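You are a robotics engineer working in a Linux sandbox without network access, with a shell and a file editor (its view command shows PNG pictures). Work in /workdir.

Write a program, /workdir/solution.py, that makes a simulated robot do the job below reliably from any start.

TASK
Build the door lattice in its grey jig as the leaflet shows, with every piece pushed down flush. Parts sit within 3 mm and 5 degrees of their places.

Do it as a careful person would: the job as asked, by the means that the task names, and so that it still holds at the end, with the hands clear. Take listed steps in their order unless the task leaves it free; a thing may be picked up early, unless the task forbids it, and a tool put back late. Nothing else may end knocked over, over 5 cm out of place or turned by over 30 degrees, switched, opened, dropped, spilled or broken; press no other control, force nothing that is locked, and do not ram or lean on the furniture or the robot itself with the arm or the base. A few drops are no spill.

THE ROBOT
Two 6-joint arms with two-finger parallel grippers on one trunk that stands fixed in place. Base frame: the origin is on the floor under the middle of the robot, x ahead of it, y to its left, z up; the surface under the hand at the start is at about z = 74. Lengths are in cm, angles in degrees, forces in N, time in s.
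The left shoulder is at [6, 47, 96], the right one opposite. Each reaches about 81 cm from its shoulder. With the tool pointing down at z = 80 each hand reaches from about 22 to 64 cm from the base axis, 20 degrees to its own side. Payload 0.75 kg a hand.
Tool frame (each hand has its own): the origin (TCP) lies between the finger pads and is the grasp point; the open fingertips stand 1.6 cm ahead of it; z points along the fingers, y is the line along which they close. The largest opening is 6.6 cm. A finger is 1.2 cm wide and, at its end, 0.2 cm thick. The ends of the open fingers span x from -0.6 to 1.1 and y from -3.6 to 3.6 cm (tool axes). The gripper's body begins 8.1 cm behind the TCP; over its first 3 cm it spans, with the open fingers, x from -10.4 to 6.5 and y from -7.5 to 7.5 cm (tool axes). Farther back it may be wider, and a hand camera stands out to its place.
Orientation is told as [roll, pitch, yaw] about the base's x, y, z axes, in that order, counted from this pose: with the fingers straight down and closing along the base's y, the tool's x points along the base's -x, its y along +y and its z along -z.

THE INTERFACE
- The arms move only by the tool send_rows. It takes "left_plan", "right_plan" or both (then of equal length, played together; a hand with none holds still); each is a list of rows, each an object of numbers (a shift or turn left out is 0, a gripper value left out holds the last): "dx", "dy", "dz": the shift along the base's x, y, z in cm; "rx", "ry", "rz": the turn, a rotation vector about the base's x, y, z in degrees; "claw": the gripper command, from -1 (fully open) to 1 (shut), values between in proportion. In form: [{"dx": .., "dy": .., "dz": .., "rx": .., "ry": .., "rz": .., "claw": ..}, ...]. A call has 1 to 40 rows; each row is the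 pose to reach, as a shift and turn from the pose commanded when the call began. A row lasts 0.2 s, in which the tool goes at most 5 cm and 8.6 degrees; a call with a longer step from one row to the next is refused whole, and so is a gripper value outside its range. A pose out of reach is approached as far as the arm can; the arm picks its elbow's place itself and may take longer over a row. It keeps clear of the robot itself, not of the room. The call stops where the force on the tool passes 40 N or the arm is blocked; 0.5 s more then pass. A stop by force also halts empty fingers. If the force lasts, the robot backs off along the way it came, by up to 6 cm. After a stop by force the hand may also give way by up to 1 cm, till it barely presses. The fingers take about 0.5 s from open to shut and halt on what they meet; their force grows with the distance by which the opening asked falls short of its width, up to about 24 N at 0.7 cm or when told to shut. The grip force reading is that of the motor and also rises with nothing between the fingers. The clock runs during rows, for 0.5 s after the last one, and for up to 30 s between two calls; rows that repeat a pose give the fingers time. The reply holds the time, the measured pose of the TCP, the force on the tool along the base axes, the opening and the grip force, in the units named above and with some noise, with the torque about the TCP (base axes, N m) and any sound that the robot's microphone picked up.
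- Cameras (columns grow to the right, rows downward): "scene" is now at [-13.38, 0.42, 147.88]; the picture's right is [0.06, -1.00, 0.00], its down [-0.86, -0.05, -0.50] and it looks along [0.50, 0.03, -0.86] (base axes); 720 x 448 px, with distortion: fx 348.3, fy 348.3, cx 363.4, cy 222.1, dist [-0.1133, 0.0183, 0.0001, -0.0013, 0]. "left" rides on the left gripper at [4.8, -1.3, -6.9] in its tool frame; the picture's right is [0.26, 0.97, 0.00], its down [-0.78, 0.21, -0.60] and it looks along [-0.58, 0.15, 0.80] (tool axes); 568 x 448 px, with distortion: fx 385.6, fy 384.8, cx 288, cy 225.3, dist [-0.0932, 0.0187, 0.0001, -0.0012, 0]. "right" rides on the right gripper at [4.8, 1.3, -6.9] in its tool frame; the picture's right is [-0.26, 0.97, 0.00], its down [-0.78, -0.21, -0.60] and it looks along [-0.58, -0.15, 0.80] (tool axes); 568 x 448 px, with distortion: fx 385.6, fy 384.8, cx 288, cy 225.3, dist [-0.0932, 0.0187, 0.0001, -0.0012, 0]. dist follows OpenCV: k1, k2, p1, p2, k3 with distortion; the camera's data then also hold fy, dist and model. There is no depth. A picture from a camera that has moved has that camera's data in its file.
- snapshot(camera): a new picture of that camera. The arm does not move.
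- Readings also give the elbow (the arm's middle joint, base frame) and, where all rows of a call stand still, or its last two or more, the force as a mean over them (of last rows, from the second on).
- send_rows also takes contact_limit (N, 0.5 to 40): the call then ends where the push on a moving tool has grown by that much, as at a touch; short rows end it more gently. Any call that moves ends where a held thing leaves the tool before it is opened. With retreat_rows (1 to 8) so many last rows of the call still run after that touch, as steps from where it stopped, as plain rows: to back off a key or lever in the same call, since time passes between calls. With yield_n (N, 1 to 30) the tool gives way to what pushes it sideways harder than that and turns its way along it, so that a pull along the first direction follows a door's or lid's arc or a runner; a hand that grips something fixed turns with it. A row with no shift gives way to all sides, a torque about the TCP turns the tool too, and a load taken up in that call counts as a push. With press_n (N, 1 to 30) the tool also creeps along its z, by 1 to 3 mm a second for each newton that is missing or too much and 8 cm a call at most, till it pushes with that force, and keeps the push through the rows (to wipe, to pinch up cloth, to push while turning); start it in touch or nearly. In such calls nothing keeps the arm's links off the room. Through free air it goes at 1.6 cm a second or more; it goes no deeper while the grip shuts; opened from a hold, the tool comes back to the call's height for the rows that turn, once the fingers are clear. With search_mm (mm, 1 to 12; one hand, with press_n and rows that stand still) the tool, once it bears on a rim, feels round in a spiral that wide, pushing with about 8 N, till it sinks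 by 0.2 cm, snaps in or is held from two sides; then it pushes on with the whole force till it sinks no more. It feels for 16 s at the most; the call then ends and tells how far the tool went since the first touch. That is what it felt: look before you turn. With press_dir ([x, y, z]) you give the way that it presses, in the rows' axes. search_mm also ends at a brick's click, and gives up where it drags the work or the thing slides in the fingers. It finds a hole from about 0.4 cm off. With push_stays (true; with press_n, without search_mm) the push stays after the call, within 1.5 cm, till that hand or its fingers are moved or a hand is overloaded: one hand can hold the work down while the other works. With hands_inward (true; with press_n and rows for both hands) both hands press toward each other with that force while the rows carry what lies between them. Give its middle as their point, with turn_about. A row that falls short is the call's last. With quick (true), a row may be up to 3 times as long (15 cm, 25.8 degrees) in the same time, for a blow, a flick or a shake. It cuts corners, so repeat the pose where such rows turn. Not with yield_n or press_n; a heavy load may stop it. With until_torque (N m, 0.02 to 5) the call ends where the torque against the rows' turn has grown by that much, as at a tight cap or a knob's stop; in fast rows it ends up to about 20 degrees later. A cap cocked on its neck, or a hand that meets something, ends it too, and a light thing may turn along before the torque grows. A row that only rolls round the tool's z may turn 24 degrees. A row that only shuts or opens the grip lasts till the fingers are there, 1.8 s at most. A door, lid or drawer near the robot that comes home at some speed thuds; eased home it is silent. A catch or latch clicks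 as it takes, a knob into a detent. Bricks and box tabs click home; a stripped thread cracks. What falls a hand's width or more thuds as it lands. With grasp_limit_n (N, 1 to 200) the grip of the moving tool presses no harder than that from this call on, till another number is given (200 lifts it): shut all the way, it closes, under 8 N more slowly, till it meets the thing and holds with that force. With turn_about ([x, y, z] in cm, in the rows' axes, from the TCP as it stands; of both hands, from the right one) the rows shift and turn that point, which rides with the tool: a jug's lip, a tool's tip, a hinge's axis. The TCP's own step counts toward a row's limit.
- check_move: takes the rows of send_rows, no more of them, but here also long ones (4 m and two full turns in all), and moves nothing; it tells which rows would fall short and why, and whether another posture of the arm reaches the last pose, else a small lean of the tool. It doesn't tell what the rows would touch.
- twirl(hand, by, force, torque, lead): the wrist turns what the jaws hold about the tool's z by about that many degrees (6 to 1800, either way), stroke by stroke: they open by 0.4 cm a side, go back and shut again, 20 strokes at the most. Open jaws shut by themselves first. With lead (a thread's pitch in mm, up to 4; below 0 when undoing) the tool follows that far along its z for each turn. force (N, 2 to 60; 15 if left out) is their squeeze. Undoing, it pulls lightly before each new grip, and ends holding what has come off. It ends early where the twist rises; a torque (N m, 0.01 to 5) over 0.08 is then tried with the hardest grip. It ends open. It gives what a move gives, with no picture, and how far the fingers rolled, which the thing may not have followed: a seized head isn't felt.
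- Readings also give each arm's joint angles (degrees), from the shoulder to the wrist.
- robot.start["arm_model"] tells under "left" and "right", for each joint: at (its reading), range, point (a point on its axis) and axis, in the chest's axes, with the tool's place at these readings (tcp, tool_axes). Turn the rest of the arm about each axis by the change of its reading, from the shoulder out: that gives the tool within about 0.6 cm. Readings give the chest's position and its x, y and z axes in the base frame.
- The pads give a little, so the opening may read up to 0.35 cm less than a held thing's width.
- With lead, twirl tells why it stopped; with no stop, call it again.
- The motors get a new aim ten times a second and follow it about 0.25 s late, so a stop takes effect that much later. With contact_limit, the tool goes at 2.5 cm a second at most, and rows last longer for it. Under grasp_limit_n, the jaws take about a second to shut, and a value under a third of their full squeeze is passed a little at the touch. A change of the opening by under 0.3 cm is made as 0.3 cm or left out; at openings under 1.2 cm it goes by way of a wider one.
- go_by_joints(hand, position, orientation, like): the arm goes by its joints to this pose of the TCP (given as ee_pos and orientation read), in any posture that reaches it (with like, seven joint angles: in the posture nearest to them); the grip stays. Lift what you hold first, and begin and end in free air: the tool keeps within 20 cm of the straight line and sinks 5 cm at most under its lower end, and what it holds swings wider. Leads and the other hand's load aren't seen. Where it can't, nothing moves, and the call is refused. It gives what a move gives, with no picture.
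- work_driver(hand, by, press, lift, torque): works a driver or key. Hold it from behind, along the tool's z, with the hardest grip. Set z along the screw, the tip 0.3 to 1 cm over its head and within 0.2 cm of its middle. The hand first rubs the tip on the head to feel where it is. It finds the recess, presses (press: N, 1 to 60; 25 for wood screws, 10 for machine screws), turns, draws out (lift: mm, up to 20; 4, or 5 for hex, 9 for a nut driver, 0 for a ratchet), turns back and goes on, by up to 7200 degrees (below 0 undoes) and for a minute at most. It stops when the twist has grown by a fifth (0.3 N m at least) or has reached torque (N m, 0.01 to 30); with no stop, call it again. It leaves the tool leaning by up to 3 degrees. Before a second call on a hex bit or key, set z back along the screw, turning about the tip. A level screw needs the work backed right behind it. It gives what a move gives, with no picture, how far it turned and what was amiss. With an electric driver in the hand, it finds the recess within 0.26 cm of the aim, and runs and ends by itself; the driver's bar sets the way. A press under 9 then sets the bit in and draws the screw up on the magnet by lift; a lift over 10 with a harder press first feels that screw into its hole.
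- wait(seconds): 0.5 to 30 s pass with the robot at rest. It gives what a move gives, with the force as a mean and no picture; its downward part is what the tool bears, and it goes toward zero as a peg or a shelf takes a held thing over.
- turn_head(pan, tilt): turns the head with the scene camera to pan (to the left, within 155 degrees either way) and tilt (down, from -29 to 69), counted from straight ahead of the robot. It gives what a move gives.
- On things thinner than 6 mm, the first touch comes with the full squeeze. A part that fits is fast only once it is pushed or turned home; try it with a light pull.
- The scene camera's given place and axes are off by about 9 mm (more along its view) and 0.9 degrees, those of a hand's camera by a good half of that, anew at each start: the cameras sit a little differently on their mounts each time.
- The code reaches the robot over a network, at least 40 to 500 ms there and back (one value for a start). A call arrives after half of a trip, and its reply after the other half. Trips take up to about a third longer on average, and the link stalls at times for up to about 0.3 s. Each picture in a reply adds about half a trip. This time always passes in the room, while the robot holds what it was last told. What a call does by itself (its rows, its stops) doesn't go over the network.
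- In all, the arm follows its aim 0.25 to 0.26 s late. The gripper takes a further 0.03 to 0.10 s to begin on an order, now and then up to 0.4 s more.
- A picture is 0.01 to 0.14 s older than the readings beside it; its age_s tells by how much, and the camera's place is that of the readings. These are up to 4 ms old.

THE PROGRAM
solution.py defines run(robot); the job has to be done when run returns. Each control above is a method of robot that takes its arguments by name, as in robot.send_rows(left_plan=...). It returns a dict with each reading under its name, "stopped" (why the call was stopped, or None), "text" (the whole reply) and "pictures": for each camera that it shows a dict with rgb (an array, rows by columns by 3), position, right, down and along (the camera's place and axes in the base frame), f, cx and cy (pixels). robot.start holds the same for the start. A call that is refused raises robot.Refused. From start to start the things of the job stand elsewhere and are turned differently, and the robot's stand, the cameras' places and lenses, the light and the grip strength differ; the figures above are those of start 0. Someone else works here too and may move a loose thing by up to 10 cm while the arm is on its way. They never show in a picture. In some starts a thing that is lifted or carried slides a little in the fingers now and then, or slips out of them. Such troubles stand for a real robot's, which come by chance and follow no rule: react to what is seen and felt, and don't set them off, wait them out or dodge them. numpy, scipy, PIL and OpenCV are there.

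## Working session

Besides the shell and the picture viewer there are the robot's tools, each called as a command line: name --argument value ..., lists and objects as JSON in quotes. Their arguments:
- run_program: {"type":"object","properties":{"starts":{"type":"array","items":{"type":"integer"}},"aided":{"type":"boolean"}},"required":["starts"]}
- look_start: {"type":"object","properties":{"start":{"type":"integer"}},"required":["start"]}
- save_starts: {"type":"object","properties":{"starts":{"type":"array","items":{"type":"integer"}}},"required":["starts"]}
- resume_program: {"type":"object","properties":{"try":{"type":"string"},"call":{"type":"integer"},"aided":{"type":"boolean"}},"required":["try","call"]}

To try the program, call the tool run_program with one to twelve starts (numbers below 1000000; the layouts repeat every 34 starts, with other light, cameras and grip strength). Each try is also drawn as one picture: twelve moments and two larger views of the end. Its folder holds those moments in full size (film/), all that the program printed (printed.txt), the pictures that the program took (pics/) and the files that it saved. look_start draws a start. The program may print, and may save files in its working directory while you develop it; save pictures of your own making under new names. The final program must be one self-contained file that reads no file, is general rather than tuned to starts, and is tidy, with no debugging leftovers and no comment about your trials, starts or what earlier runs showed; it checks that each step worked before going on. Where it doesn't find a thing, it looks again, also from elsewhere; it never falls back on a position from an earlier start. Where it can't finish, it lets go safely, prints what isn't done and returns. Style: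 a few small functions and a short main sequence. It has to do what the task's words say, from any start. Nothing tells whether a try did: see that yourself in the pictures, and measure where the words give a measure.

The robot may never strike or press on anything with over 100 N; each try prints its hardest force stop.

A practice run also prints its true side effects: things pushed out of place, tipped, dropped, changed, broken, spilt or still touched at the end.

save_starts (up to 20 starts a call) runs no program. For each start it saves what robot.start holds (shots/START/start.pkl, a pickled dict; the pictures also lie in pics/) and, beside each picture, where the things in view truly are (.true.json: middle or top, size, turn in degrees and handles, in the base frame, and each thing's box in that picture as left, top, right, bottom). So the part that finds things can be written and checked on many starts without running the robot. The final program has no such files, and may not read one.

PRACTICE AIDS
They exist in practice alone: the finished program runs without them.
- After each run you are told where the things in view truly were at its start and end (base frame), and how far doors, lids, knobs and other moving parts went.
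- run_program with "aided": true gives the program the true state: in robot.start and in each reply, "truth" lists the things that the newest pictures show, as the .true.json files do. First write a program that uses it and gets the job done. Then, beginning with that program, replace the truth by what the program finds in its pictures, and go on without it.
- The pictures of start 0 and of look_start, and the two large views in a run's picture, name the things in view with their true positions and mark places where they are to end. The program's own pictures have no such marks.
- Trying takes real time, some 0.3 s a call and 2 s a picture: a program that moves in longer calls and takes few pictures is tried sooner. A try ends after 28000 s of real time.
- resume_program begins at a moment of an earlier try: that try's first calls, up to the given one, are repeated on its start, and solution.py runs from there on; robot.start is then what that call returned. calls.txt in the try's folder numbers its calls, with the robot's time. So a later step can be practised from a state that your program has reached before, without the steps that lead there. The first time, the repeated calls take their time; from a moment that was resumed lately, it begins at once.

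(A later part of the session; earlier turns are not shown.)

```bash
cd /workdir && wc -l src/*.py && cat src/10_geom.py src/20_vision.py
```

```text
  236 src/10_geom.py
  279 src/20_vision.py
  220 src/30_arm.py
   64 src/40_survey.py
   87 src/50_holds.py
  122 src/60_bench.py
  280 src/70_moves.py
   43 src/80_main.py
 1331 total
"""Builds the door lattice in its jig.

Lengths are in cm and angles in degrees. Poses are 4 x 4 matrices in the jig's frame: its origin
is the middle of the jig at the height of the rim, x points away from the robot and y to its left.
"""
import cv2
import numpy as np
from scipy.optimize import least_squares
from scipy.spatial.transform import Rotation

inv, norm = np.linalg.inv, np.linalg.norm


class Trouble(Exception):
    """A step did not work out."""


# ------------------------------------------------------------------------------------ poses

def pose(x=0.0, y=0.0, z=0.0, rx=0.0, ry=0.0, rz=0.0):
    """A shift and a turn, the turn given as a rotation vector."""
    T = np.eye(4)
    T[:3, :3] = cv2.Rodrigues(np.radians([rx, ry, rz]).astype(float))[0]
    T[:3, 3] = x, y, z
    return T


def frame(axes, origin):
    T = np.eye(4)
    T[:3, :3] = Rotation.from_matrix(axes).as_matrix()
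    T[:3, 3] = origin
    return T


def six(T):
    """The six numbers from which pose() makes T."""
    return np.r_[T[:3, 3], Rotation.from_matrix(T[:3, :3]).as_rotvec(degrees=True)]


def change(A, B):
    """The shift and the turn from A to B, along the outer axes."""
    return np.r_[B[:3, 3] - A[:3, 3], six(B @ inv(A))[3:]]


def changed(A, step):
    B = pose(0, 0, 0, *step[3:]) @ A
    B[:3, 3] = A[:3, 3] + step[:3]
    return B


def carry(T, points):
    return np.asarray(points, float) @ T[:3, :3].T + T[:3, 3]


def raised(T, height):
    return pose(z=height) @ T


def unit(v):
    return v / np.maximum(norm(v, axis=-1, keepdims=True), 1e-9)


def heading(v):
    return np.degrees(np.arctan2(v[1], v[0]))


# ------------------------------------------------------------------------------------ shapes

COLOUR = {'jig': (205, 216, 220), 'mat': (98, 122, 155), 'tray': (205, 178, 137),
          'dark': (138, 102, 84), 'light': (255, 238, 202), 'strip': (222, 150, 100),
          'ring': (175, 75, 62), 'robot': (20, 20, 20)}
HEIGHT = 1.6
FLOOR, TABLE, GROOVE = -0.9, -2.1, -1.8
INNER, OUTER, CELL = 3.3, 10.2, 6.6
WIDTH = {'dark': 1.2, 'light': 0.6, 'strip': 0.5, 'ring': 5.0}
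LENGTH = {'dark': 23.6, 'light': 23.6, 'strip': 8.37, 'ring': 5.0}
PLAY, RING_FLATS = 0.04, 5.92
TIP = np.array([0.34, 0.0, 1.57])


def ring_of(outline, z):
    return np.c_[outline, np.full(len(outline), z)]


def oblong(x0, x1, y0, y1):
    return np.array([[x0, y0], [x1, y0], [x1, y1], [x0, y1]], float)


def prism(outline, z0, z1, turn=0):
    return carry(pose(rz=turn), [ring_of(outline, z0), ring_of(outline, z1)])


def box(x0, x1, y0, y1, z0, z1, turn=0):
    return prism(oblong(x0, x1, y0, y1), z0, z1, turn)


class Shape:
    """Convex blocks of one colour, each given by the corners of its two end faces."""

    def __init__(self, colour, blocks):
        self.colour = np.array(COLOUR[colour], float)
        self.blocks = blocks
        self.planes, edges = [], []
        for low, high in blocks:
            low_next, high_next = np.roll(low, -1, 0), np.roll(high, -1, 0)
            ends = [np.cross(face[1] - face[0], face[2] - face[1]) for face in (low, high)]
            normals = unit(np.r_[np.cross(high_next - low, high - low_next), ends])
            points = np.r_[(low + high_next) / 2, low[:1], high[:1]]
            normals *= np.sign(((points - np.r_[low, high].mean(0)) * normals).sum(1))[:, None]
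            self.planes.append((normals, (normals * points).sum(1)))
            edges += [*zip(low, low_next), *zip(high, high_next), *zip(low, high)]
        self.edges = np.array(edges)


def lap_cuts():
    """Where the laps of a bar, and the pockets of the jig, begin and end."""
    half = [OUTER + 0.6 + PLAY, OUTER - 0.6 - PLAY, INNER + 0.3 + PLAY, INNER - 0.3 - PLAY]
    return [-c for c in half] + half[::-1]


def jig_shape():
    cuts = lap_cuts()
    blocks = [box(-13.2, 13.2, -13.2, 13.2, TABLE, FLOOR)]
    for turn in (0, 90, 180, 270):
        blocks += [box(11.86, 13.2, -13.2, 13.2, TABLE, 0, turn),
                   box(cuts[7], 13.2, cuts[7], 13.2, TABLE, 0, turn)]
        blocks += [box(10.88, 12, cuts[i], cuts[i + 1], FLOOR, 0, turn) for i in (1, 3, 5)]
    return Shape('jig', blocks)


def lap_level(laps_up):
    return (-HEIGHT / 2, 0) if laps_up else (0, HEIGHT / 2)


def bar_shape(kind, laps_up):
    w, end = WIDTH[kind] / 2, LENGTH[kind] / 2
    cuts = [-end, *lap_cuts(), end]
    return Shape(kind, [box(-end, end, -w, w, *lap_level(laps_up))] +
                 [box(cuts[i], cuts[i + 1], -w, w, -HEIGHT / 2, HEIGHT / 2) for i in range(0, 10, 2)])


def strip_shape(laps_up):
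    w, end = WIDTH['strip'] / 2, LENGTH['strip'] / 2
    half = [[w + PLAY, -w], [end - w, -w], [end, 0], [end - w, w], [w + PLAY, w]]
    return Shape('strip', [box(-1, 1, -w, w, *lap_level(laps_up))] +
                 [prism(half, -HEIGHT / 2, HEIGHT / 2, turn) for turn in (0, 180)])


def ring_shape(out=WIDTH['ring'] / 2, wall=0.6):
    cut, hole = RING_FLATS / 2 ** 0.5 - out, out - wall
    mitre = (cut + out) / 2
    side = [[hole, -hole], [mitre, -mitre], [out, -cut], [out, cut], [mitre, mitre], [hole, hole]]
    return Shape('ring', [prism(side, -HEIGHT / 2, HEIGHT / 2, turn) for turn in (0, 90, 180, 270)])


def finger_blocks(margin=0.0):
    """The finger on the tool's +y side, as it stands when shut: its point, its middle and its root."""
    grow = margin * np.array([-1, 1, -1, 1])
    tip, neck, waist, root = (ring_of(oblong(*np.array(sides) + grow), z) for *sides, z in (
        (-0.14, 0.84, -0.01, 0.165, 1.53 + margin), (-1.3, 1.43, 0.32, 1.65, -1.5),
        (-2.0, 2.3, 0.42, 2.4, -2.6), (-3.0, 2.85, 0.55, 2.8, -4.0)))
    tip[1:3] += 0.029 * (tip - neck)[1:3]
    return [(tip, neck), (neck, waist), (waist, root), box(-3.0, 2.85, 0.55, 2.8, -8, -4.0)]


TRAYS = [(-13.2, 12.2, 16.03, 43.43), (-12.77, 9.37, -29.5, -16.47)]
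BENCH = [(jig_shape(), np.eye(4)),
         (Shape('tray', [box(*tray, TABLE, -1.4) for tray in TRAYS]), np.eye(4)),
         (Shape('mat', [box(-200, 200, -200, 200, TABLE - 1, TABLE)]), np.eye(4))]
FINGER_POINT, FINGER_SHADE = Shape('robot', finger_blocks()[:1]), Shape('robot', finger_blocks(0.06))
PALM = Shape('robot', [box(-2.7, 2.7, -7.7, 7.7, -11.3, -8), box(-3, 3, -3, 3, -23, -11),
                       box(-10.6, -3, -2.5, 2.5, -16.5, -10.3), box(2.7, 6.7, -2.5, 2.5, -9.3, -5.9)])


class Piece:
    """A piece of the lattice, where it is and where it belongs. Its x runs along it, its origin is its middle."""

    def __init__(self, name, kind, laps_up, at, lost=False):
        self.name, self.kind, self.laps_up = name, kind, laps_up
        self.at, self.lost, self.place = at, lost, None
        self.width, self.length = WIDTH[kind], LENGTH[kind]
        self.is_bar, self.is_ring = kind in ('dark', 'light'), kind == 'ring'
        self.shape = (ring_shape() if self.is_ring else
                      bar_shape(kind, laps_up) if self.is_bar else strip_shape(laps_up))
        self.turns = [pose(rz=turn) for turn in range(0, 360, 90 if self.is_ring else 180)]
        self.ends = np.array([carry(turn, (self.length / 2, 0, 0)) for turn in self.turns])
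        self.core = np.concatenate([carry(turn, np.linspace((2.2, -1.6, 0), (2.2, 1.6, 0), 4) if self.is_ring else
                                          np.linspace((0.06, 0, 0), (0.47, 0, 0), 7) * self.length) for turn in self.turns])

    def aligned(self):
        """Where it is, told with its x as near as can be to that of its place."""
        return max((self.at @ turn for turn in self.turns), key=lambda at: at[:3, 0] @ self.place[:3, 0])

    def misfit(self):
        """How far its ends stray sideways from their places, and how high each stands above its place."""
        misses = carry(self.aligned(), self.ends) - carry(self.place, self.ends)
        return norm(misses[:, :2], axis=1).max() if self.stands() else np.inf, misses[:, 2]

    def stands(self):
        return self.at[2, 2] > 0.85

    def spread(self, along, aside, up):
        """Doubts about its pose, from those about the place of its ends."""
        pitch, yaw = np.degrees([up, aside]) / (self.length / 2)
        return np.array([along, aside, up, pitch if self.is_ring else min(10 * up, 3), pitch, yaw])

    def is_flush(self, within=0.17):
        stray, heights = self.misfit()
        return stray < 0.3 and heights.max() < within

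    def has_entered(self):
        """Whether it has found its joints, so that a push would send it home."""
        stray, heights = self.misfit()
        return stray < 0.25 and (heights.max() < 0.5 if self.is_bar and self.laps_up else heights.mean() < 1.45)


def kit():
    """The bars and strips, each in its groove, and the rings, which have yet to be found."""
    z = GROOVE + HEIGHT / 2
    bars = [Piece(f'bar {i + 1}', 'dark' if i % 4 in (0, 3) else 'light', i < 4, pose(-0.5, y, z))
            for i, y in enumerate((17.5, 21.03, 24.3, 27.83, 31.62, 35.15, 38.42, 41.96))]
    strips = [Piece(f'strip {i + 1}', 'strip', i < 4, pose(-7.7 if i < 4 else 4.3, -17.6 - 3.595 * (i % 4), z))
              for i in range(8)]
    pieces = bars + strips + [Piece(f'ring {i + 1}', 'ring', True, pose(0, -35, z), lost=True) for i in range(4)]
    for piece, place in zip(pieces, leaflet()):
        piece.place = place
    return pieces


def leaflet():
    """The places in the leaflet's order: lower bars, upper bars, lower strips, upper strips, rings."""
    z, lines = FLOOR + HEIGHT / 2, (OUTER, INNER, -INNER, -OUTER)
    corners = [(x, y) for x in (CELL, -CELL) for y in (CELL, -CELL)]
    return ([pose(x, 0, z, rz=90) for x in lines] + [pose(0, y, z) for y in lines] +
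            [pose(x, y, z, rz=heading((x, y)) + turn) for turn in (0, 90) for x, y in corners] +
            [pose(x, y, z, rz=45) for x, y in ((CELL, 0), (0, CELL), (0, -CELL), (-CELL, 0))])


# ------------------------------------------------------------------------------------ seeing

UNSEEN = 0.25


class View:
    """A picture, with the pose that the robot reads for its camera and the pose found for it."""

    def __init__(self, picture):
        self.rgb = picture['rgb']
        self.image = cv2.GaussianBlur(self.rgb.astype(np.float32), (0, 0), 0.7)
        self.focus = np.array([picture['f'], picture.get('fy', picture['f'])], float)
        self.centre = np.array([picture['cx'], picture['cy']], float)
        self.dist = np.array(picture.get('dist', np.zeros(5)), float)
        self.read = frame(np.c_[picture['right'], picture['down'], picture['along']], picture['position'])
        self.at = self.read
        self.shades = []

    def pixels(self, points):
        """Pixels of points that are given in the camera's frame."""
        depth = np.maximum(points[..., 2], 1e-2)
        x, y = points[..., 0] / depth, points[..., 1] / depth
        k1, k2, p1, p2, _ = self.dist
        r2 = np.minimum(x * x + y * y, 2.5)
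        radial = 1 + r2 * (k1 + k2 * r2)
        return np.stack([x * radial + 2 * p1 * x * y + p2 * (r2 + 2 * x * x),
                         y * radial + 2 * p2 * x * y + p1 * (r2 + 2 * y * y)], -1) * self.focus + self.centre

    def rays(self, step):
        """The rays (x, y, 1) of every so many pixels."""
        uv = np.stack(np.meshgrid(*(np.arange(0.0, size, step) for size in self.rgb.shape[1::-1])), -1)
        matrix = np.r_[np.c_[np.diag(self.focus), self.centre], [[0, 0, 1]]]
        return cv2.convertPointsToHomogeneous(cv2.undistortPoints(uv.reshape(-1, 1, 2), matrix, self.dist))[:, 0]

    def from_above(self, xs, ys, z):
        """The picture as it falls on a level grid; black where the camera does not see it."""
        x, y = np.meshgrid(xs, ys, indexing='ij')
        uv = self.pixels(carry(inv(self.at), np.stack([x, y, np.full_like(x, z)], -1))).astype(np.float32)
        return cv2.remap(self.image, uv, None, cv2.INTER_LINEAR)


def lookup(image, uv):
    return cv2.remap(image, uv.astype(np.float32), None, cv2.INTER_LINEAR, borderMode=cv2.BORDER_REPLICATE)


def cast(things, camera, rays):
    """For rays (x, y, 1) in the camera's frame: the depth, the expected colour and the thing they meet."""
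    depth, colour, owner = np.full(len(rays), 1e4), np.zeros((len(rays), 3)), np.full(len(rays), -1)
    for index, (shape, at) in enumerate(things):
        local = inv(camera) @ at
        eye = inv(local)[:3, 3]
        for block, (normals, offsets) in zip(shape.blocks, shape.planes):
            corners = carry(local, block).reshape(-1, 3)
            near = np.arange(len(rays) if corners[:, 2].max() > 0 else 0)
            if corners[:, 2].min() > 0.1:
                flat = corners[:, :2] / corners[:, 2:]
                (x0, y0), (x1, y1) = flat.min(0), flat.max(0)
                near = np.flatnonzero((rays[:, 0] > x0) & (rays[:, 0] < x1) & (rays[:, 1] > y0) & (rays[:, 1] < y1))
            if not len(near):
                continue
            slope = rays[near] @ local[:3, :3] @ normals.T + 1e-12
            reach = (offsets - normals @ eye) / slope
            entry = np.where(slope < 0, reach, -1e9)
            enter, leave = entry.max(1), np.where(slope > 0, reach, 1e9).min(1)
            hit = (enter > 0) & (enter < leave) & (enter < depth[near])
            light = 0.5 + 0.5 * np.clip(normals @ at[2, :3], -0.5, 1)
            depth[near[hit]], owner[near[hit]] = enter[hit], index
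            colour[near[hit]] = shape.colour * light[entry.argmax(1)[hit], None]
    return depth, colour, owner


def edge_points(view, shape, at, spacing):
    """Points along the edges of a shape that fall inside the picture, and the edges' directions."""
    local = inv(view.at) @ at
    start, run = shape.edges[:, 0], shape.edges[:, 1] - shape.edges[:, 0]
    distance = np.maximum(norm(carry(local, start + run / 2), axis=1), 8)
    counts = np.clip(np.round(norm(run, axis=1) / distance * view.focus[0] / spacing), 1, 150).astype(int)
    counts[norm(run, axis=1) > 80] = 0
    edge = np.repeat(np.arange(len(run)), counts)
    share = (np.arange(len(edge)) - np.repeat(np.cumsum(counts) - counts, counts) + 0.5) / counts[edge]
    points = start[edge] + run[edge] * share[:, None]
    seen = carry(local, points)
    uv = view.pixels(seen)
    inside = ((seen[:, 2] > 1) & (norm(seen[:, :2], axis=1) < 1.4 * seen[:, 2]) &
              (uv > 4).all(1) & (uv < np.array(view.rgb.shape[1::-1]) - 5).all(1))
    return points[inside], seen[inside], unit(run[edge[inside]]) @ local[:3, :3].T


class Outline:
    """The points on the edges of things that should show in a view, and the colour step across each."""

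    def __init__(self, view, things, wanted=None, spacing=5.0):
        wanted = range(len(things)) if wanted is None else wanted
        parts = [edge_points(view, *things[i], spacing) for i in wanted]
        owner = np.repeat(wanted, [len(part[0]) for part in parts])
        points, seen, along = (np.concatenate(column) for column in zip(*parts))
        across = np.cross(unit(seen), along)
        side = unit(across) * norm(seen, axis=1, keepdims=True) / view.focus[0]
        rays = np.concatenate([seen + step * side for step in (-2, -0.05, 0.05, 2)])
        depth, colour, met = cast(things + view.shades, view.at, rays / rays[:, 2:])
        depth, colour, met = depth.reshape(4, -1), colour.reshape(4, -1, 3), met.reshape(4, -1)
        front = np.where(depth[1] < depth[2], met[1], met[2])
        good = ((np.abs(np.minimum(depth[1], depth[2]) - seen[:, 2]) < 0.04) & (front == owner) &
                (met < len(things)).all(0) & (norm(across, axis=1) > 0.15) &
                (norm(colour[2] - colour[1], axis=1) > 25) &
                (norm(colour[0] - colour[1], axis=1) + norm(colour[3] - colour[2], axis=1) < 1))
        self.view, self.owner, self.points = view, owner[good], points[good]
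        self.step = unit(colour[2] - colour[1])[good]
        self.uv = view.pixels(seen[good])
        tangent = unit(view.pixels(seen[good] + 0.01 * along[good]) - self.uv)
        normal = tangent[:, ::-1] * [1, -1]
        self.normal = normal * np.sign(((view.pixels(seen[good] + side[good]) - self.uv) * normal).sum(1))[:, None]
        self.world = np.zeros_like(self.points)
        for i in wanted:
            self.world[self.owner == i] = carry(things[i][1], self.points[self.owner == i])

    def match(self, reach):
        """Looks across each point, up to reach pixels, for the expected colour step."""
        self.found, self.weight = self.uv, np.zeros(len(self.uv))
        if not len(self.uv):
            return self
        offsets = np.arange(-reach - 1, reach + 1.01, 0.5)
        line = self.uv[:, None] + offsets[:, None] * self.normal[:, None]
        tangent = (self.normal[:, ::-1] * [1, -1])[:, None]
        profile = sum(lookup(self.view.image, line + k * tangent) for k in (-1, 0, 1)) / 3
        rise = ((profile[:, 2:] - profile[:, :-2]) * self.step[:, None]).sum(2)
        offsets = offsets[1:-1]
        best = (rise * np.exp(-0.5 * (offsets / (reach + 0.5)) ** 2))[:, 1:-1].argmax(1) + 1
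        before, peak, after = (rise[np.arange(len(rise)), best + k] for k in (-1, 0, 1))
        fine = 0.5 * (before - after) / np.minimum(before - 2 * peak + after, -1e-6)
        self.found = self.uv + (offsets[best] + 0.5 * np.clip(fine, -1, 1))[:, None] * self.normal
        self.weight = np.where((peak > 6) & (np.abs(fine) < 1), np.minimum(peak / 25, 1), 0)
        return self

    def misses(self, seen):
        """By how many pixels points in the camera's frame miss the edges that were found."""
        return ((self.view.pixels(seen) - self.found) * self.normal).sum(1)

    def hits(self):
        return (self.weight > 0) & (np.abs(((self.uv - self.found) * self.normal).sum(1)) < 1.0)

    def contrast(self, uv, blur):
        """How well the picture bears out the colour steps, for many sets of pixels at once."""
        image = cv2.GaussianBlur(self.view.image, (0, 0), blur)
        gap = 1.2 * blur * self.normal
        rise = ((lookup(image, uv + gap) - lookup(image, uv - gap)) * self.step).sum(-1)
        return np.tanh(rise / 50).sum(-1)


def scatter(points, steps):
    """Copies of the points, each copy moved by one row of steps."""
    turns = Rotation.from_rotvec(steps[:, 3:], degrees=True).as_matrix()
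    return points @ turns.transpose(0, 2, 1) + steps[:, None, :3]


def evolve(score, spread, rounds=6, crowd=1500):
    """The step of six numbers that scores best, by random search in a narrowing cloud."""
    random = np.random.default_rng(0)
    spread = np.array(spread, float)
    steps = random.normal(size=(crowd, 6)) * spread
    steps[0] = 0
    for k in range(rounds):
        elite = steps[np.argsort(-score(steps, 0.7 ** k))[:crowd // 40]]
        steps = np.r_[elite, np.repeat(elite, 19, 0) + random.normal(size=(19 * len(elite), 6)) * spread * 0.3 * 0.62 ** k]
    return elite[0]


def search_camera(view, things, spread, blur=6.0):
    """Moves the view's camera, from far off, to where the things fit the picture best."""
    outline = Outline(view, things, spacing=18)
    seen = carry(inv(view.at), outline.world)
    step = evolve(lambda steps, k: outline.contrast(view.pixels(scatter(seen, steps)), max(blur * k, 1)), spread)
    view.at = view.at @ inv(pose(*step))


def solve(residuals, spread, so_far, scale):
    """Robust Gauss-Newton steps, with each unknown held near -so_far by its spread."""
    x = np.zeros(len(spread))
    r = residuals(x)
    J = np.stack([(residuals(x + 1e-3 * e) - r) / 1e-3 for e in np.eye(len(x))], 1)
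    hold = (0.5 / spread) ** 2
    for _ in range(8):
        weight = 1 / (1 + ((r + J @ x) / scale) ** 2)
        x = -np.linalg.solve(J.T @ (J * weight[:, None]) + np.diag(hold), J.T @ (weight * r) + hold * so_far)
    return x


def fit_camera(view, things, spread=(0.1,) * 3 + (0.2,) * 3, reaches=(4, 2)):
    """Refines the view's camera on the edges of the things; gives the share of them that it finds."""
    so_far = np.zeros(6)
    for reach in reaches:
        outline = Outline(view, things).match(reach)
        seen = carry(inv(view.at), outline.world)
        step = solve(lambda x: outline.weight * outline.misses(carry(pose(*x), seen)),
                     np.array(spread), so_far, max(reach / 5, 0.4))
        view.at, so_far = view.at @ inv(pose(*step)), so_far + step
    hits = (outline.weight > 0) & (np.abs(outline.misses(carry(pose(*step), seen))) < 0.7)
    return hits.sum() / max(len(hits), 100)


def search_shape(views, things, shape, at, spread, blur=0.25):
    """The pose, within about spread of the given one, at which a shape fits the pictures best."""
    outlines = [Outline(view, things + [(shape, at)], [len(things)], spacing=8) for view in views]
    outlines = [outline for outline in outlines if len(outline.uv)]

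    def score(steps, k):
        total = -0.5 * ((steps / spread) ** 2).sum(1)
        for o in outlines:
            local = inv(o.view.at) @ at
            size = o.view.focus[0] / max(norm(local[:3, 3]), 8)
            total += o.contrast(o.view.pixels(carry(local, scatter(o.points, steps))), max(blur * size * k, 0.8))
        return total

    return at @ pose(*evolve(score, spread))


def fit_shape(views, things, shape, at, spread=(0.3,) * 3 + (3.0,) * 3, reaches=(6, 3, 2)):
    """Refines the pose of a shape on its edges; gives it with the share of them that it finds."""
    so_far = np.zeros(6)
    for reach in reaches:
        outlines = [Outline(view, things + [(shape, at)], [len(things)], 3).match(reach) for view in views]

        def misses(x):
            return np.concatenate([o.misses(carry(inv(o.view.at) @ at @ pose(*x), o.points)) for o in outlines])

        weight = np.concatenate([o.weight for o in outlines])
        step = solve(lambda x: weight * misses(x), np.array(spread), so_far, max(reach / 5, 0.5))
        hits = (weight > 0) & (np.abs(misses(step)) < 1.0)
        at, so_far = at @ pose(*step), so_far + step
    return at, hits.sum() / max(len(hits), 40)


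def locate(views, things, shape, guesses, spread):
    """The best fit of a shape near any of the guessed poses, and the share of its edges that show there."""
    fits = []
    for at in guesses:
        for scale in (1, 0.4) if max(spread[:3]) > 0.45 else (1,):
            at = search_shape(views, things, shape, at, scale * np.array(spread), 0.6 * scale * max(spread[:3]))
        fits.append(fit_shape(views, things, shape, at, spread, (3, 2, 2)))
    return max(fits, key=lambda fit: fit[1])


def tints(colours):
    """Colours as a brightness and two hues, in units that just tell the things here apart."""
    r, g, b = np.moveaxis(np.log(colours + 8), -1, 0)
    return np.stack([(r + g + b) / 1.5, (r - g) / 0.1, (g - b) / 0.1], -1)


def evidence(view, things, kind):
    """A map at half size of where a view shows the colour of a kind of piece, though no known thing has it there."""
    def unlike(colour):
        return np.min([norm(seen - tints(np.multiply(colour, light)), axis=2) for light in (0.3, 0.5, 0.75, 1)], 0)

    rays, seen = view.rays(2), tints(view.image[::2, ::2])
    depth, expected, owner = cast(things + view.shades, view.at, rays)
    x, y, _ = carry(view.at, rays * depth[:, None]).T
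    on_mat = (x > -33) & (x < (35 if kind == 'ring' else 14.5)) & (y > -59) & (y < 44)
    known, expected = ((owner < len(things)) & on_mat).reshape(seen.shape[:2]), tints(expected).reshape(seen.shape)
    seen -= np.median((seen - expected)[known], 0) if known.any() else 0
    rivals = [norm(seen - np.roll(expected, (i, j), (0, 1)), axis=2) for i in (-1, 0, 1) for j in (-1, 0, 1)]
    rivals.append(unlike(COLOUR['strip' if kind == 'ring' else 'ring']))
    found = np.clip(np.min(rivals, 0) - unlike(COLOUR[kind]), 0, 1).astype(np.float32)
    return np.where(known, cv2.morphologyEx(found, cv2.MORPH_OPEN, np.ones((2, 2))), np.float32(UNSEEN))


def search_colour(views, maps, points, at, spread):
    """The pose, within about spread of the given one, at which most of the points fall on evidence; and their share."""
    def score(steps, k):
        total = -0.003 * ((steps / spread) ** 2).sum(1)
        for view, found in zip(views, maps):
            uv = view.pixels(carry(inv(view.at) @ at, scatter(points, steps))).astype(np.float32) / 2
            blurred = cv2.GaussianBlur(found, (0, 0), max(5 * k, 1.5))
            total += cv2.remap(blurred, uv, None, cv2.INTER_LINEAR, borderValue=UNSEEN).mean(1)
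        return total / len(views)

    step = evolve(score, spread, rounds=10, crowd=16000)
    return at @ pose(*step), score(step[None], 0)[0]
```

```bash
cd /workdir && cat src/30_arm.py src/40_survey.py src/50_holds.py
```

```text
# ------------------------------------------------------------------------------------ the arms

DOWN = np.diag([-1.0, 1.0, -1.0, 1.0])
UPPER_ARM, FOREARM, HAND = (5.955, 0, 30), 30.0, 19.98
FULL_OPENING = 6.6
ROW_KEYS = ('dx', 'dy', 'dz', 'rx', 'ry', 'rz')
MODEL_SPREAD = np.r_[[2.5] * 6, 0.03, 0.15, [0.5] * 2, [2.0] * 3, 0.15, 0.15, [0.08] * 3, [0.4] * 3]
SOFTNESS = np.array([0.18, 0.18, 0.18, 0.87, 0.57, 2.0])
LOWEST_AIM, HIGHEST_AIM = [-174, -100, 13, -174, 4, -174], [174, 69.9, 176, 174, 125, 174]


def hand_pose(tip, yaw=0.0, lean=0.0, cross=0.0):
    """The tool with its fingertips at tip, turned by yaw, leaning ahead by lean and to its left by cross."""
    return pose(*tip, rz=yaw) @ pose(rx=cross) @ pose(ry=-lean) @ DOWN @ pose(*-TIP)


def links(q):
    """Elbow, wrist and tool, seen from the shoulder, for the six joint angles."""
    elbow = pose(rz=q[0]) @ pose(ry=q[1]) @ pose(*UPPER_ARM, ry=q[2])
    wrist = elbow @ pose(z=FOREARM, rz=q[3])
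    return elbow, wrist, wrist @ pose(ry=q[4]) @ pose(z=HAND, rz=q[5])


def joint_angles(tool):
    """The joint angles for a tool pose seen from the shoulder; the arm is stretched if it is too far."""
    wrist = tool[:3, 3] - HAND * tool[:3, 2]
    upper, crank = norm(UPPER_ARM), np.arctan2(UPPER_ARM[0], UPPER_ARM[2])
    bend = np.arccos(np.clip((wrist @ wrist - upper ** 2 - FOREARM ** 2) / (2 * upper * FOREARM), -1, 1))
    tilt = np.arctan2(norm(wrist[:2]), wrist[2]) - np.arctan2(FOREARM * np.sin(bend), upper + FOREARM * np.cos(bend))
    waist, shoulder, elbow = heading(wrist), np.degrees(tilt - crank), np.degrees(bend + crank)
    M = inv(pose(rz=waist) @ pose(ry=shoulder + elbow)) @ tool
    return np.array([waist, shoulder, elbow, heading(M[:2, 2]), np.degrees(np.arccos(np.clip(M[2, 2], -1, 1))),
                     heading((-M[2, 0], M[2, 1]))])


def slack(q):
    """How many degrees the arm stays inside the range in which it moves well."""
    return min(70 - q[1], (q[2] - 18) / 2, 165 - q[2], 120 - abs(q[3]), (q[4] - 12) / 2, 120 - q[4], 168 - abs(q[5]))


def sag(q, softness):
    """How far shoulder, elbow and wrist give under the arm's own weight."""
    elbow, wrist, tool = links(q)
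    hand = tool[:3, 3] - 9 * tool[:3, 2]
    out = pose(rz=q[0])[:3, 0]
    weight = np.cross(hand - wrist[:3, 3], (0, 0, -0.07))
    loads = (0.14 * wrist[:3, 3] @ out - 8, 0.11 * (wrist - elbow)[:3, 3] @ out - 3.3,
             weight @ wrist[:3, 2], weight @ wrist[:3, 1])
    return np.r_[0, softness * loads, 0]


def droop_and_friction(q):
    """How far each joint hangs from its aim, and how much farther friction holds it back."""
    load = sag(q, np.ones(4))
    return ([0, 1.467, 0.615, 0.03, -0.05, -0.05] + load * [0, 0.166, 0.132, 0.87, 0.565, 0],
            [0.28, 0.83, 0.37, 0.12, 0.06, 0.23] + load * [0, 0.052, 0, 0, 0.2, 0])


def fingers(tool, opening, finger=FINGER_SHADE):
    return [(finger, tool @ pose(y=opening / 2)), (finger, tool @ pose(y=-opening / 2) @ np.diag([1, -1, 1, 1]))]


class Arm:
    """One arm. Its joint readings are off, so it learns from its camera where its hand truly is."""

    def __init__(self, robot, side):
        self.robot, self.side, self.sign = robot, side, 1 if side == 'left' else -1
        start = robot.start
        self.shoulder = np.add(start['chest position'], start['arm_model'][side]['point'][1]).round()
        self.note(start)
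        self.aim, self.strain, self.stopped = self.q.copy(), np.zeros(6), False
        self.given_camera = inv(self.read_tool(self.q)) @ View(start['pictures'][side]).read
        self.camera = self.given_camera
        self.jig, self.model, self.sightings = np.eye(4), np.zeros(len(MODEL_SPREAD)), []

    def note(self, reply):
        axes = Rotation.from_euler('xyz', reply[f'{self.side}_orientation'], degrees=True).as_matrix()
        self.q = joint_angles(frame(axes, reply[f'{self.side}_ee_pos'] - self.shoulder) @ DOWN)
        self.opening, self.posture = reply[f'{self.side}_grip_width'], list(reply[f'{self.side}_joint angles'])

    def read_tool(self, q):
        return pose(*self.shoulder) @ links(q)[2]

    def mount(self, model):
        """The shoulder in the jig's frame."""
        return inv(self.jig) @ pose(*self.shoulder + model[10:13], *model[13:15])

    def tool(self, q=None, model=None):
        """Where the tool truly is, now or at other joint readings."""
        q, model = self.q if q is None else q, self.model if model is None else model
        return self.mount(model) @ links(q + model[:6] + sag(q, model[6:10]))[2] @ pose(*model[15:])

    def joints(self, tool):
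        """The joint readings at which the tool truly has this pose."""
        q = joint_angles(inv(self.mount(self.model)) @ tool @ inv(pose(*self.model[15:]))) - self.model[:6]
        return q - sag(q, self.model[6:10])

    def tip(self):
        return carry(self.tool(), TIP)

    def learn(self, view):
        """Fits the arm's errors to all that its camera has seen, this view included."""
        def residuals(model):
            return np.concatenate([change(self.tool(q, model), tool) / ([0.03] * 3 + [0.08] * 3)
                                   for q, tool in self.sightings] + [model / MODEL_SPREAD])

        self.sightings.append((self.q, view.at @ inv(self.camera)))
        self.model = least_squares(residuals, self.model, loss='soft_l1', f_scale=2, x_scale=MODEL_SPREAD, max_nfev=12).x

    def snapshot(self):
        """A new picture of the hand's camera, placed where the arm believes it is."""
        view = View(self.robot.snapshot(camera=self.side)['pictures'][self.side])
        view.at = self.tool() @ self.camera
        view.shades = fingers(self.tool(), self.opening)
        return view

    def send(self, aims, opening=None, **options):
        """Plays rows of joint aims and notes where the arm got to."""
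        rows = [self.aim]
        for aim in np.clip(aims, LOWEST_AIM, HIGHEST_AIM):
            step = change(self.read_tool(rows[-1]), self.read_tool(aim))
            rows += list(np.linspace(rows[-1], aim, int(max(norm(step[:3]) / 4, norm(step[3:]) / 7.5)) + 2)[1:])
        for first in range(1, len(rows), 40):
            start, batch = self.read_tool(self.aim), rows[first:first + 40]
            plan = [dict(zip(ROW_KEYS, change(start, self.read_tool(q)).tolist())) for q in batch]
            if opening is not None:
                plan[0]['claw'] = float(np.clip(1 - 2 * opening / FULL_OPENING, -1, 1))
            reply = self.robot.send_rows(**{f'{self.side}_plan': plan}, **options)
            self.note(reply)
            self.aim = batch[-1]
            if reply['stopped']:
                self.aim, self.strain, self.stopped = self.q, np.zeros(6), True
                raise Trouble(f'the {self.side} arm was stopped')

    def jump(self, tool):
        """Goes by the joints through free air; after it the aim is known exactly."""
        q = self.joints(tool)
        goal = self.read_tool(q)
        angles = Rotation.from_matrix((goal @ DOWN)[:3, :3]).as_euler('xyz', degrees=True)
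        self.note(self.robot.go_by_joints(hand=self.side, position=goal[:3, 3].tolist(),
                                          orientation=angles.tolist(), like=self.posture))
        self.aim, self.strain, self.stopped = q, np.zeros(6), False

    def recover(self):
        """After a stop, lifts the hand and makes sure of its aim again."""
        if self.stopped:
            self.move(self.above(7), pace=1)
            self.jump(self.tool())

    def in_reach(self, tool):
        """The pose, drawn toward the shoulder as far as it must be."""
        inward = unit((self.mount(self.model) - tool)[:3, 3] * [1, 1, 0])
        for _ in range(80):
            q = self.joints(tool)
            if q[1] < 70.2 and q[2] > 16:
                break
            tool = pose(*0.2 * inward) @ tool
        return tool

    def path(self, start, goal, pace, rows=1):
        """Joint readings along the straight way of the fingertips, at about pace cm a row."""
        start, goal = start @ pose(*TIP), goal @ pose(*TIP)
        step = change(start, goal)
        count = int(np.ceil(max(norm(step[:3]) / pace, norm(step[3:]) / min(6, 4 * pace), rows)))
        return [self.joints(self.in_reach(changed(start, step * k / count) @ pose(*-TIP))) for k in range(1, count + 1)]

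    def led(self, way, forces=(0, 0, 0)):
        """Aims that run ahead of the joint readings in a way by as much as friction holds each joint back.

        With forces (N), they run farther ahead, so that the fingertips come to push like that."""
        droop, friction = droop_and_friction(self.q)
        aims, last = [], self.q
        lead = np.clip((self.aim - self.strain + droop - last) / friction, -1, 1)
        for q, self.strain in zip(way, np.broadcast_to(forces, (len(way), 3)) @ self.levers(way[-1]).T * SOFTNESS):
            droop, friction = droop_and_friction(q)
            lead, last = np.clip(lead + (q - last) / 0.04, -1, 1), q
            aims.append(q + lead * friction - droop + self.strain)
        return aims

    def levers(self, q):
        """The torque on each joint for a force of 1 N at the fingertips, along each axis."""
        tips = [carry(self.tool(q + step), TIP) for step in np.r_[np.zeros((1, 6)), np.eye(6)] * np.degrees(0.001)]
        return 10 * (tips[1:] - tips[0])

    def move(self, *tools, pace=2.0, opening=None):
        """Moves through these poses, to within some millimetres."""
        way, start = [], self.tool()
        for tool in tools:
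            way += self.path(start, tool, pace)
            start = tool
        self.send(self.led(way), opening)

    def above(self, level):
        """The tool straight above where it is, with its fingertips at least at a level."""
        return raised(self.tool(), max(level - self.tip()[2], 0))

    def grip(self, opening, rows=3, **options):
        self.send([self.aim] * rows, opening, **options)

    def settle(self, tool, within=0.1, tries=4):
        """Comes down on a pose in free air, and sets the fingertips right by the readings."""
        shift = np.zeros(3)
        for _ in range(tries):
            self.move(pose(*shift) @ raised(tool, 0.3), pose(*shift) @ tool, pace=0.15)
            miss = self.tip() - carry(tool, TIP)
            print('      settle', miss)  # DEBUG
            if norm(miss * [1, 1, 0.7]) < within:
                break
            shift -= 0.5 * miss
        return norm(miss)

    def rest(self):
        """Takes the strain off the joints, so that they do not creep."""
        self.send([self.aim] * 2)

    def body(self):
        """The hand, as it hides things from the other cameras."""
        return fingers(self.tool(), self.opening) + [(PALM, self.tool())]


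# ------------------------------------------------------------------------------------ finding the bench

def find_jig(view, things):
    """The jig's pose in the base frame, from a picture of the scene camera; None if it does not show."""
    grid, table = 0.25, 74.0
    xs, ys = np.arange(15, 105, grid), np.arange(-70, 75, grid)
    top = view.from_above(xs, ys, table + 1.5)
    brightness = top.sum(2) + 1
    wood = np.clip(12 * (top[..., 0] - top[..., 2]) / brightness, -1, 1) * (brightness > 150)
    offsets = np.stack(np.meshgrid(np.arange(-24, 24, grid), np.arange(-36, 50, grid), [0], indexing='ij'), -1)[:, :, 0]
    best = []
    for yaw in np.arange(-15, 15.1, 1.5):
        x, y, _ = np.moveaxis(carry(pose(rz=-yaw), offsets), -1, 0)
        pattern = sum(weight * ((x > x0 - m) & (x < x1 + m) & (y > y0 - m) & (y < y1 + m))
                      for x0, x1, y0, y1 in TRAYS for weight, m in ((2, 0), (-1, 2.5)))
        _, score, _, (column, row) = cv2.minMaxLoc(cv2.matchTemplate(wood, pattern.astype(np.float32), cv2.TM_CCORR))
        best.append((score, xs[row] + 24, ys[column] + 36, yaw))
    _, x, y, yaw = max(best)
    view.at = inv(pose(x, y, table - TABLE, rz=yaw)) @ view.read
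    search_camera(view, things, [1, 1, 1.5, 0.3, 0.3, 1], blur=3)
    if fit_camera(view, things, (2,) * 6, (3, 2, 2)) < 0.5:
        return None
    jig = six(view.read @ inv(view.at))
    sight = jig[:3] - view.read[:3, 3]
    return pose(*view.read[:3, 3] + sight * (table - TABLE - view.read[2, 3]) / sight[2], rz=jig[5])


def find_fingers(arm):
    """Finds where the hand's camera sits, from the fingertips in its picture."""
    backdrop = (Shape('jig', [box(-200, 200, -200, 200, 20, 21)]), np.eye(4))
    for opening in (6.6, 5.5, 4.5):
        arm.grip(opening)
        view = arm.snapshot()
        view.at, view.shades = arm.given_camera, []
        things = fingers(np.eye(4), arm.opening, FINGER_POINT) + [backdrop]
        for spread, blur in ((0.7, 25), (0.25, 6)):
            search_camera(view, things, [spread] * 3 + [0.01] * 3, blur)
        if fit_camera(view, things, [0.5] * 3 + [0.15] * 3, (6, 3, 2, 2)) > 0.48:
            arm.camera = view.at
            return arm.grip(FULL_OPENING)
    raise Trouble(f'the {arm.side} camera does not show its fingers')


SURVEY = [((-8, 8, 14), -35, 10, 0), ((-8, 4, 9), -10, 15, -10), ((2, 6, 7), -40, 38, 0), ((-2, 10, 7), -90, 25, 15),
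          ((-6, 2, 6), 0, 35, 0), ((-9, 8, 6), -70, 0, 0), ((-14, 14, 8), -20, 0, 0), ((-12, 24, 9), -50, 15, 0)]


def calibrate(arm, things):
    """Looks at the jig from a round of poses, and learns from that where the hand truly is."""
    for (x, y, z), yaw, lean, cross in SURVEY:
        arm.move(hand_pose((x, y * arm.sign, z), yaw * arm.sign, lean, cross * arm.sign))
        if arm.camera is arm.given_camera:
            find_fingers(arm)
        view = arm.snapshot()
        doubt = 0.5 ** len(arm.sightings)
        if doubt > 0.1:
            search_camera(view, things, np.array([1.6] * 3 + [3.0] * 3) * doubt, max(12 * doubt, 4))
        share = fit_camera(view, things, (1,) * 3 + (2,) * 3, (5, 3, 2))
        if share > 0.55:
            arm.learn(view)
    if len(arm.sightings) < 5:
        raise Trouble(f'the {arm.side} camera does not show the jig')


# ------------------------------------------------------------------------------------ ways to hold

class Hold:
    """A way to hold a piece, on its +x half: the tool's pose in the piece's frame, and the width between the pads."""

    def __init__(self, spot, yaw, lean, span, gap, depth, cost):
        sine = np.sin(np.radians(lean))
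        self.tool = hand_pose((*spot, HEIGHT / 2 - depth + 0.48 * sine), yaw, lean)
        self.span, self.gap, self.cost = span, gap, cost + (lean / 25) ** 2
        self.lengthwise = yaw % 180 == 90
        self.note = (*np.round(spot, 1).tolist(), yaw, lean, round(span, 2))  # DEBUG


def holds(piece):
    """Across the piece; or, with a finger in an upturned lap, along it, so that the hand may lean across."""
    strip = piece.kind == 'strip'
    for lean in (0, 10, 20, 25, 30, 34, 38, 41, 44):
        ahead = 0.45 * np.cos(np.radians(lean)) * min(lean / 20, 1)
        for way in (1, -1):
            if piece.is_ring:
                for back in (0, 0.7, 1.3):
                    yield Hold((0, -way * back), 90 * way, lean, piece.width, 1.4, 1.05, back)
                yield Hold((0, 0), 45 * way, lean, RING_FLATS, 0.68, 1.05, 8)
                continue
            for x in (1.0 * piece.laps_up, 1.4, 2.0, 2.7) if strip else (0, 1.5, 5.2, 6.7, 8.0):
                yield Hold((x, 0), 90 - 90 * way, lean, piece.width, 1.2, 1.05, x / (3 if strip else 6))
            if piece.laps_up:
                start, end = (piece.width / 2 + PLAY if strip else lap_cuts()[-1]), piece.length / 2
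                yield Hold(((start + end) / 2, way * ahead), 90 * way, lean, end - start, 0.2 if strip else 0.7, 0.7, 10)


def askew(piece, along=0.0, aside=0.0, up=0.0, swing=0.0, tilt=0.0, roll=0.0):
    """A pose close to a place. Its far end may swing aside and tilt up by some more cm; it rolls on a bottom edge."""
    end, edge = pose(piece.length / 2), pose(0, np.sign(roll) * piece.width / 2, -HEIGHT / 2)
    pitch, yaw = np.degrees([tilt / piece.length, -swing / piece.length])
    return pose(along, aside, up) @ end @ pose(ry=pitch, rz=yaw) @ inv(end) @ edge @ pose(rx=-roll) @ inv(edge)


def room(arm, tool):
    """How far inside its range the arm is at a pose, or less than nothing if its camera would touch down."""
    x, y, z = carry(tool, (6.5, 0, -5.7))
    ground = 0.7 if max(abs(x), abs(y)) < 15.5 else -0.2 if x > -15.5 else TABLE + HEIGHT
    return slack(arm.joints(tool)) if z > ground + 0.25 else -1


class Leg:
    """One trip of a piece in one hand; turn tells which of its like ends or sides is held."""

    def __init__(self, cost=np.inf, arm=None, hold=None, turn=None, goal=None, last=False):
        self.cost, self.arm, self.hold, self.turn, self.goal, self.last = cost, arm, hold, turn, goal, last


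def effort(arm, tool):
    least = room(arm, tool)
    return 4 / (least + 1) + abs(arm.joints(tool)[5]) / 150 if least > 0 else np.inf


def best_leg(arms, piece, source, goal, last):
    """The cheapest arm and hold that reach a piece at both poses."""
    best = Leg()
    for hold in sorted(holds(piece), key=lambda hold: hold.cost):
        for arm in arms if hold.cost < best.cost else ():
            first, k = min((effort(arm, source @ turn @ hold.tool), k) for k, turn in enumerate(piece.turns))
            for turn in piece.turns if first < np.inf else ():
                cost = hold.cost + first + effort(arm, raised(goal, 0.8 * last) @ turn @ hold.tool)
                if cost < best.cost:
                    best = Leg(cost, arm, hold, piece.turns[k], goal @ turn, last)
    return best


def stopovers(piece):
    """Poses on the free mat in front of the jig, which both arms reach."""
    return [pose(-20 + piece.is_bar, 0, TABLE + HEIGHT / 2, rz=yaw) for yaw in ((90,) if piece.is_bar else (90, 0, 45, 135))]


def next_leg(arms, piece):
    """Who carries the piece next, how, and where to: to its place, or to the mat for another hold."""
    legs = [best_leg(arms, piece, piece.at, piece.place, True)]
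    for stop in stopovers(piece) if legs[0].cost > 7 else ():
        legs.append(best_leg(arms, piece, piece.at, stop, False))
        legs[-1].cost += 3 + best_leg(arms, piece, stop, piece.place, True).cost
    leg = min(legs, key=lambda leg: leg.cost)
    if leg.cost == np.inf:
        raise Trouble(f'no hand reaches {piece.name}')
    return leg
```

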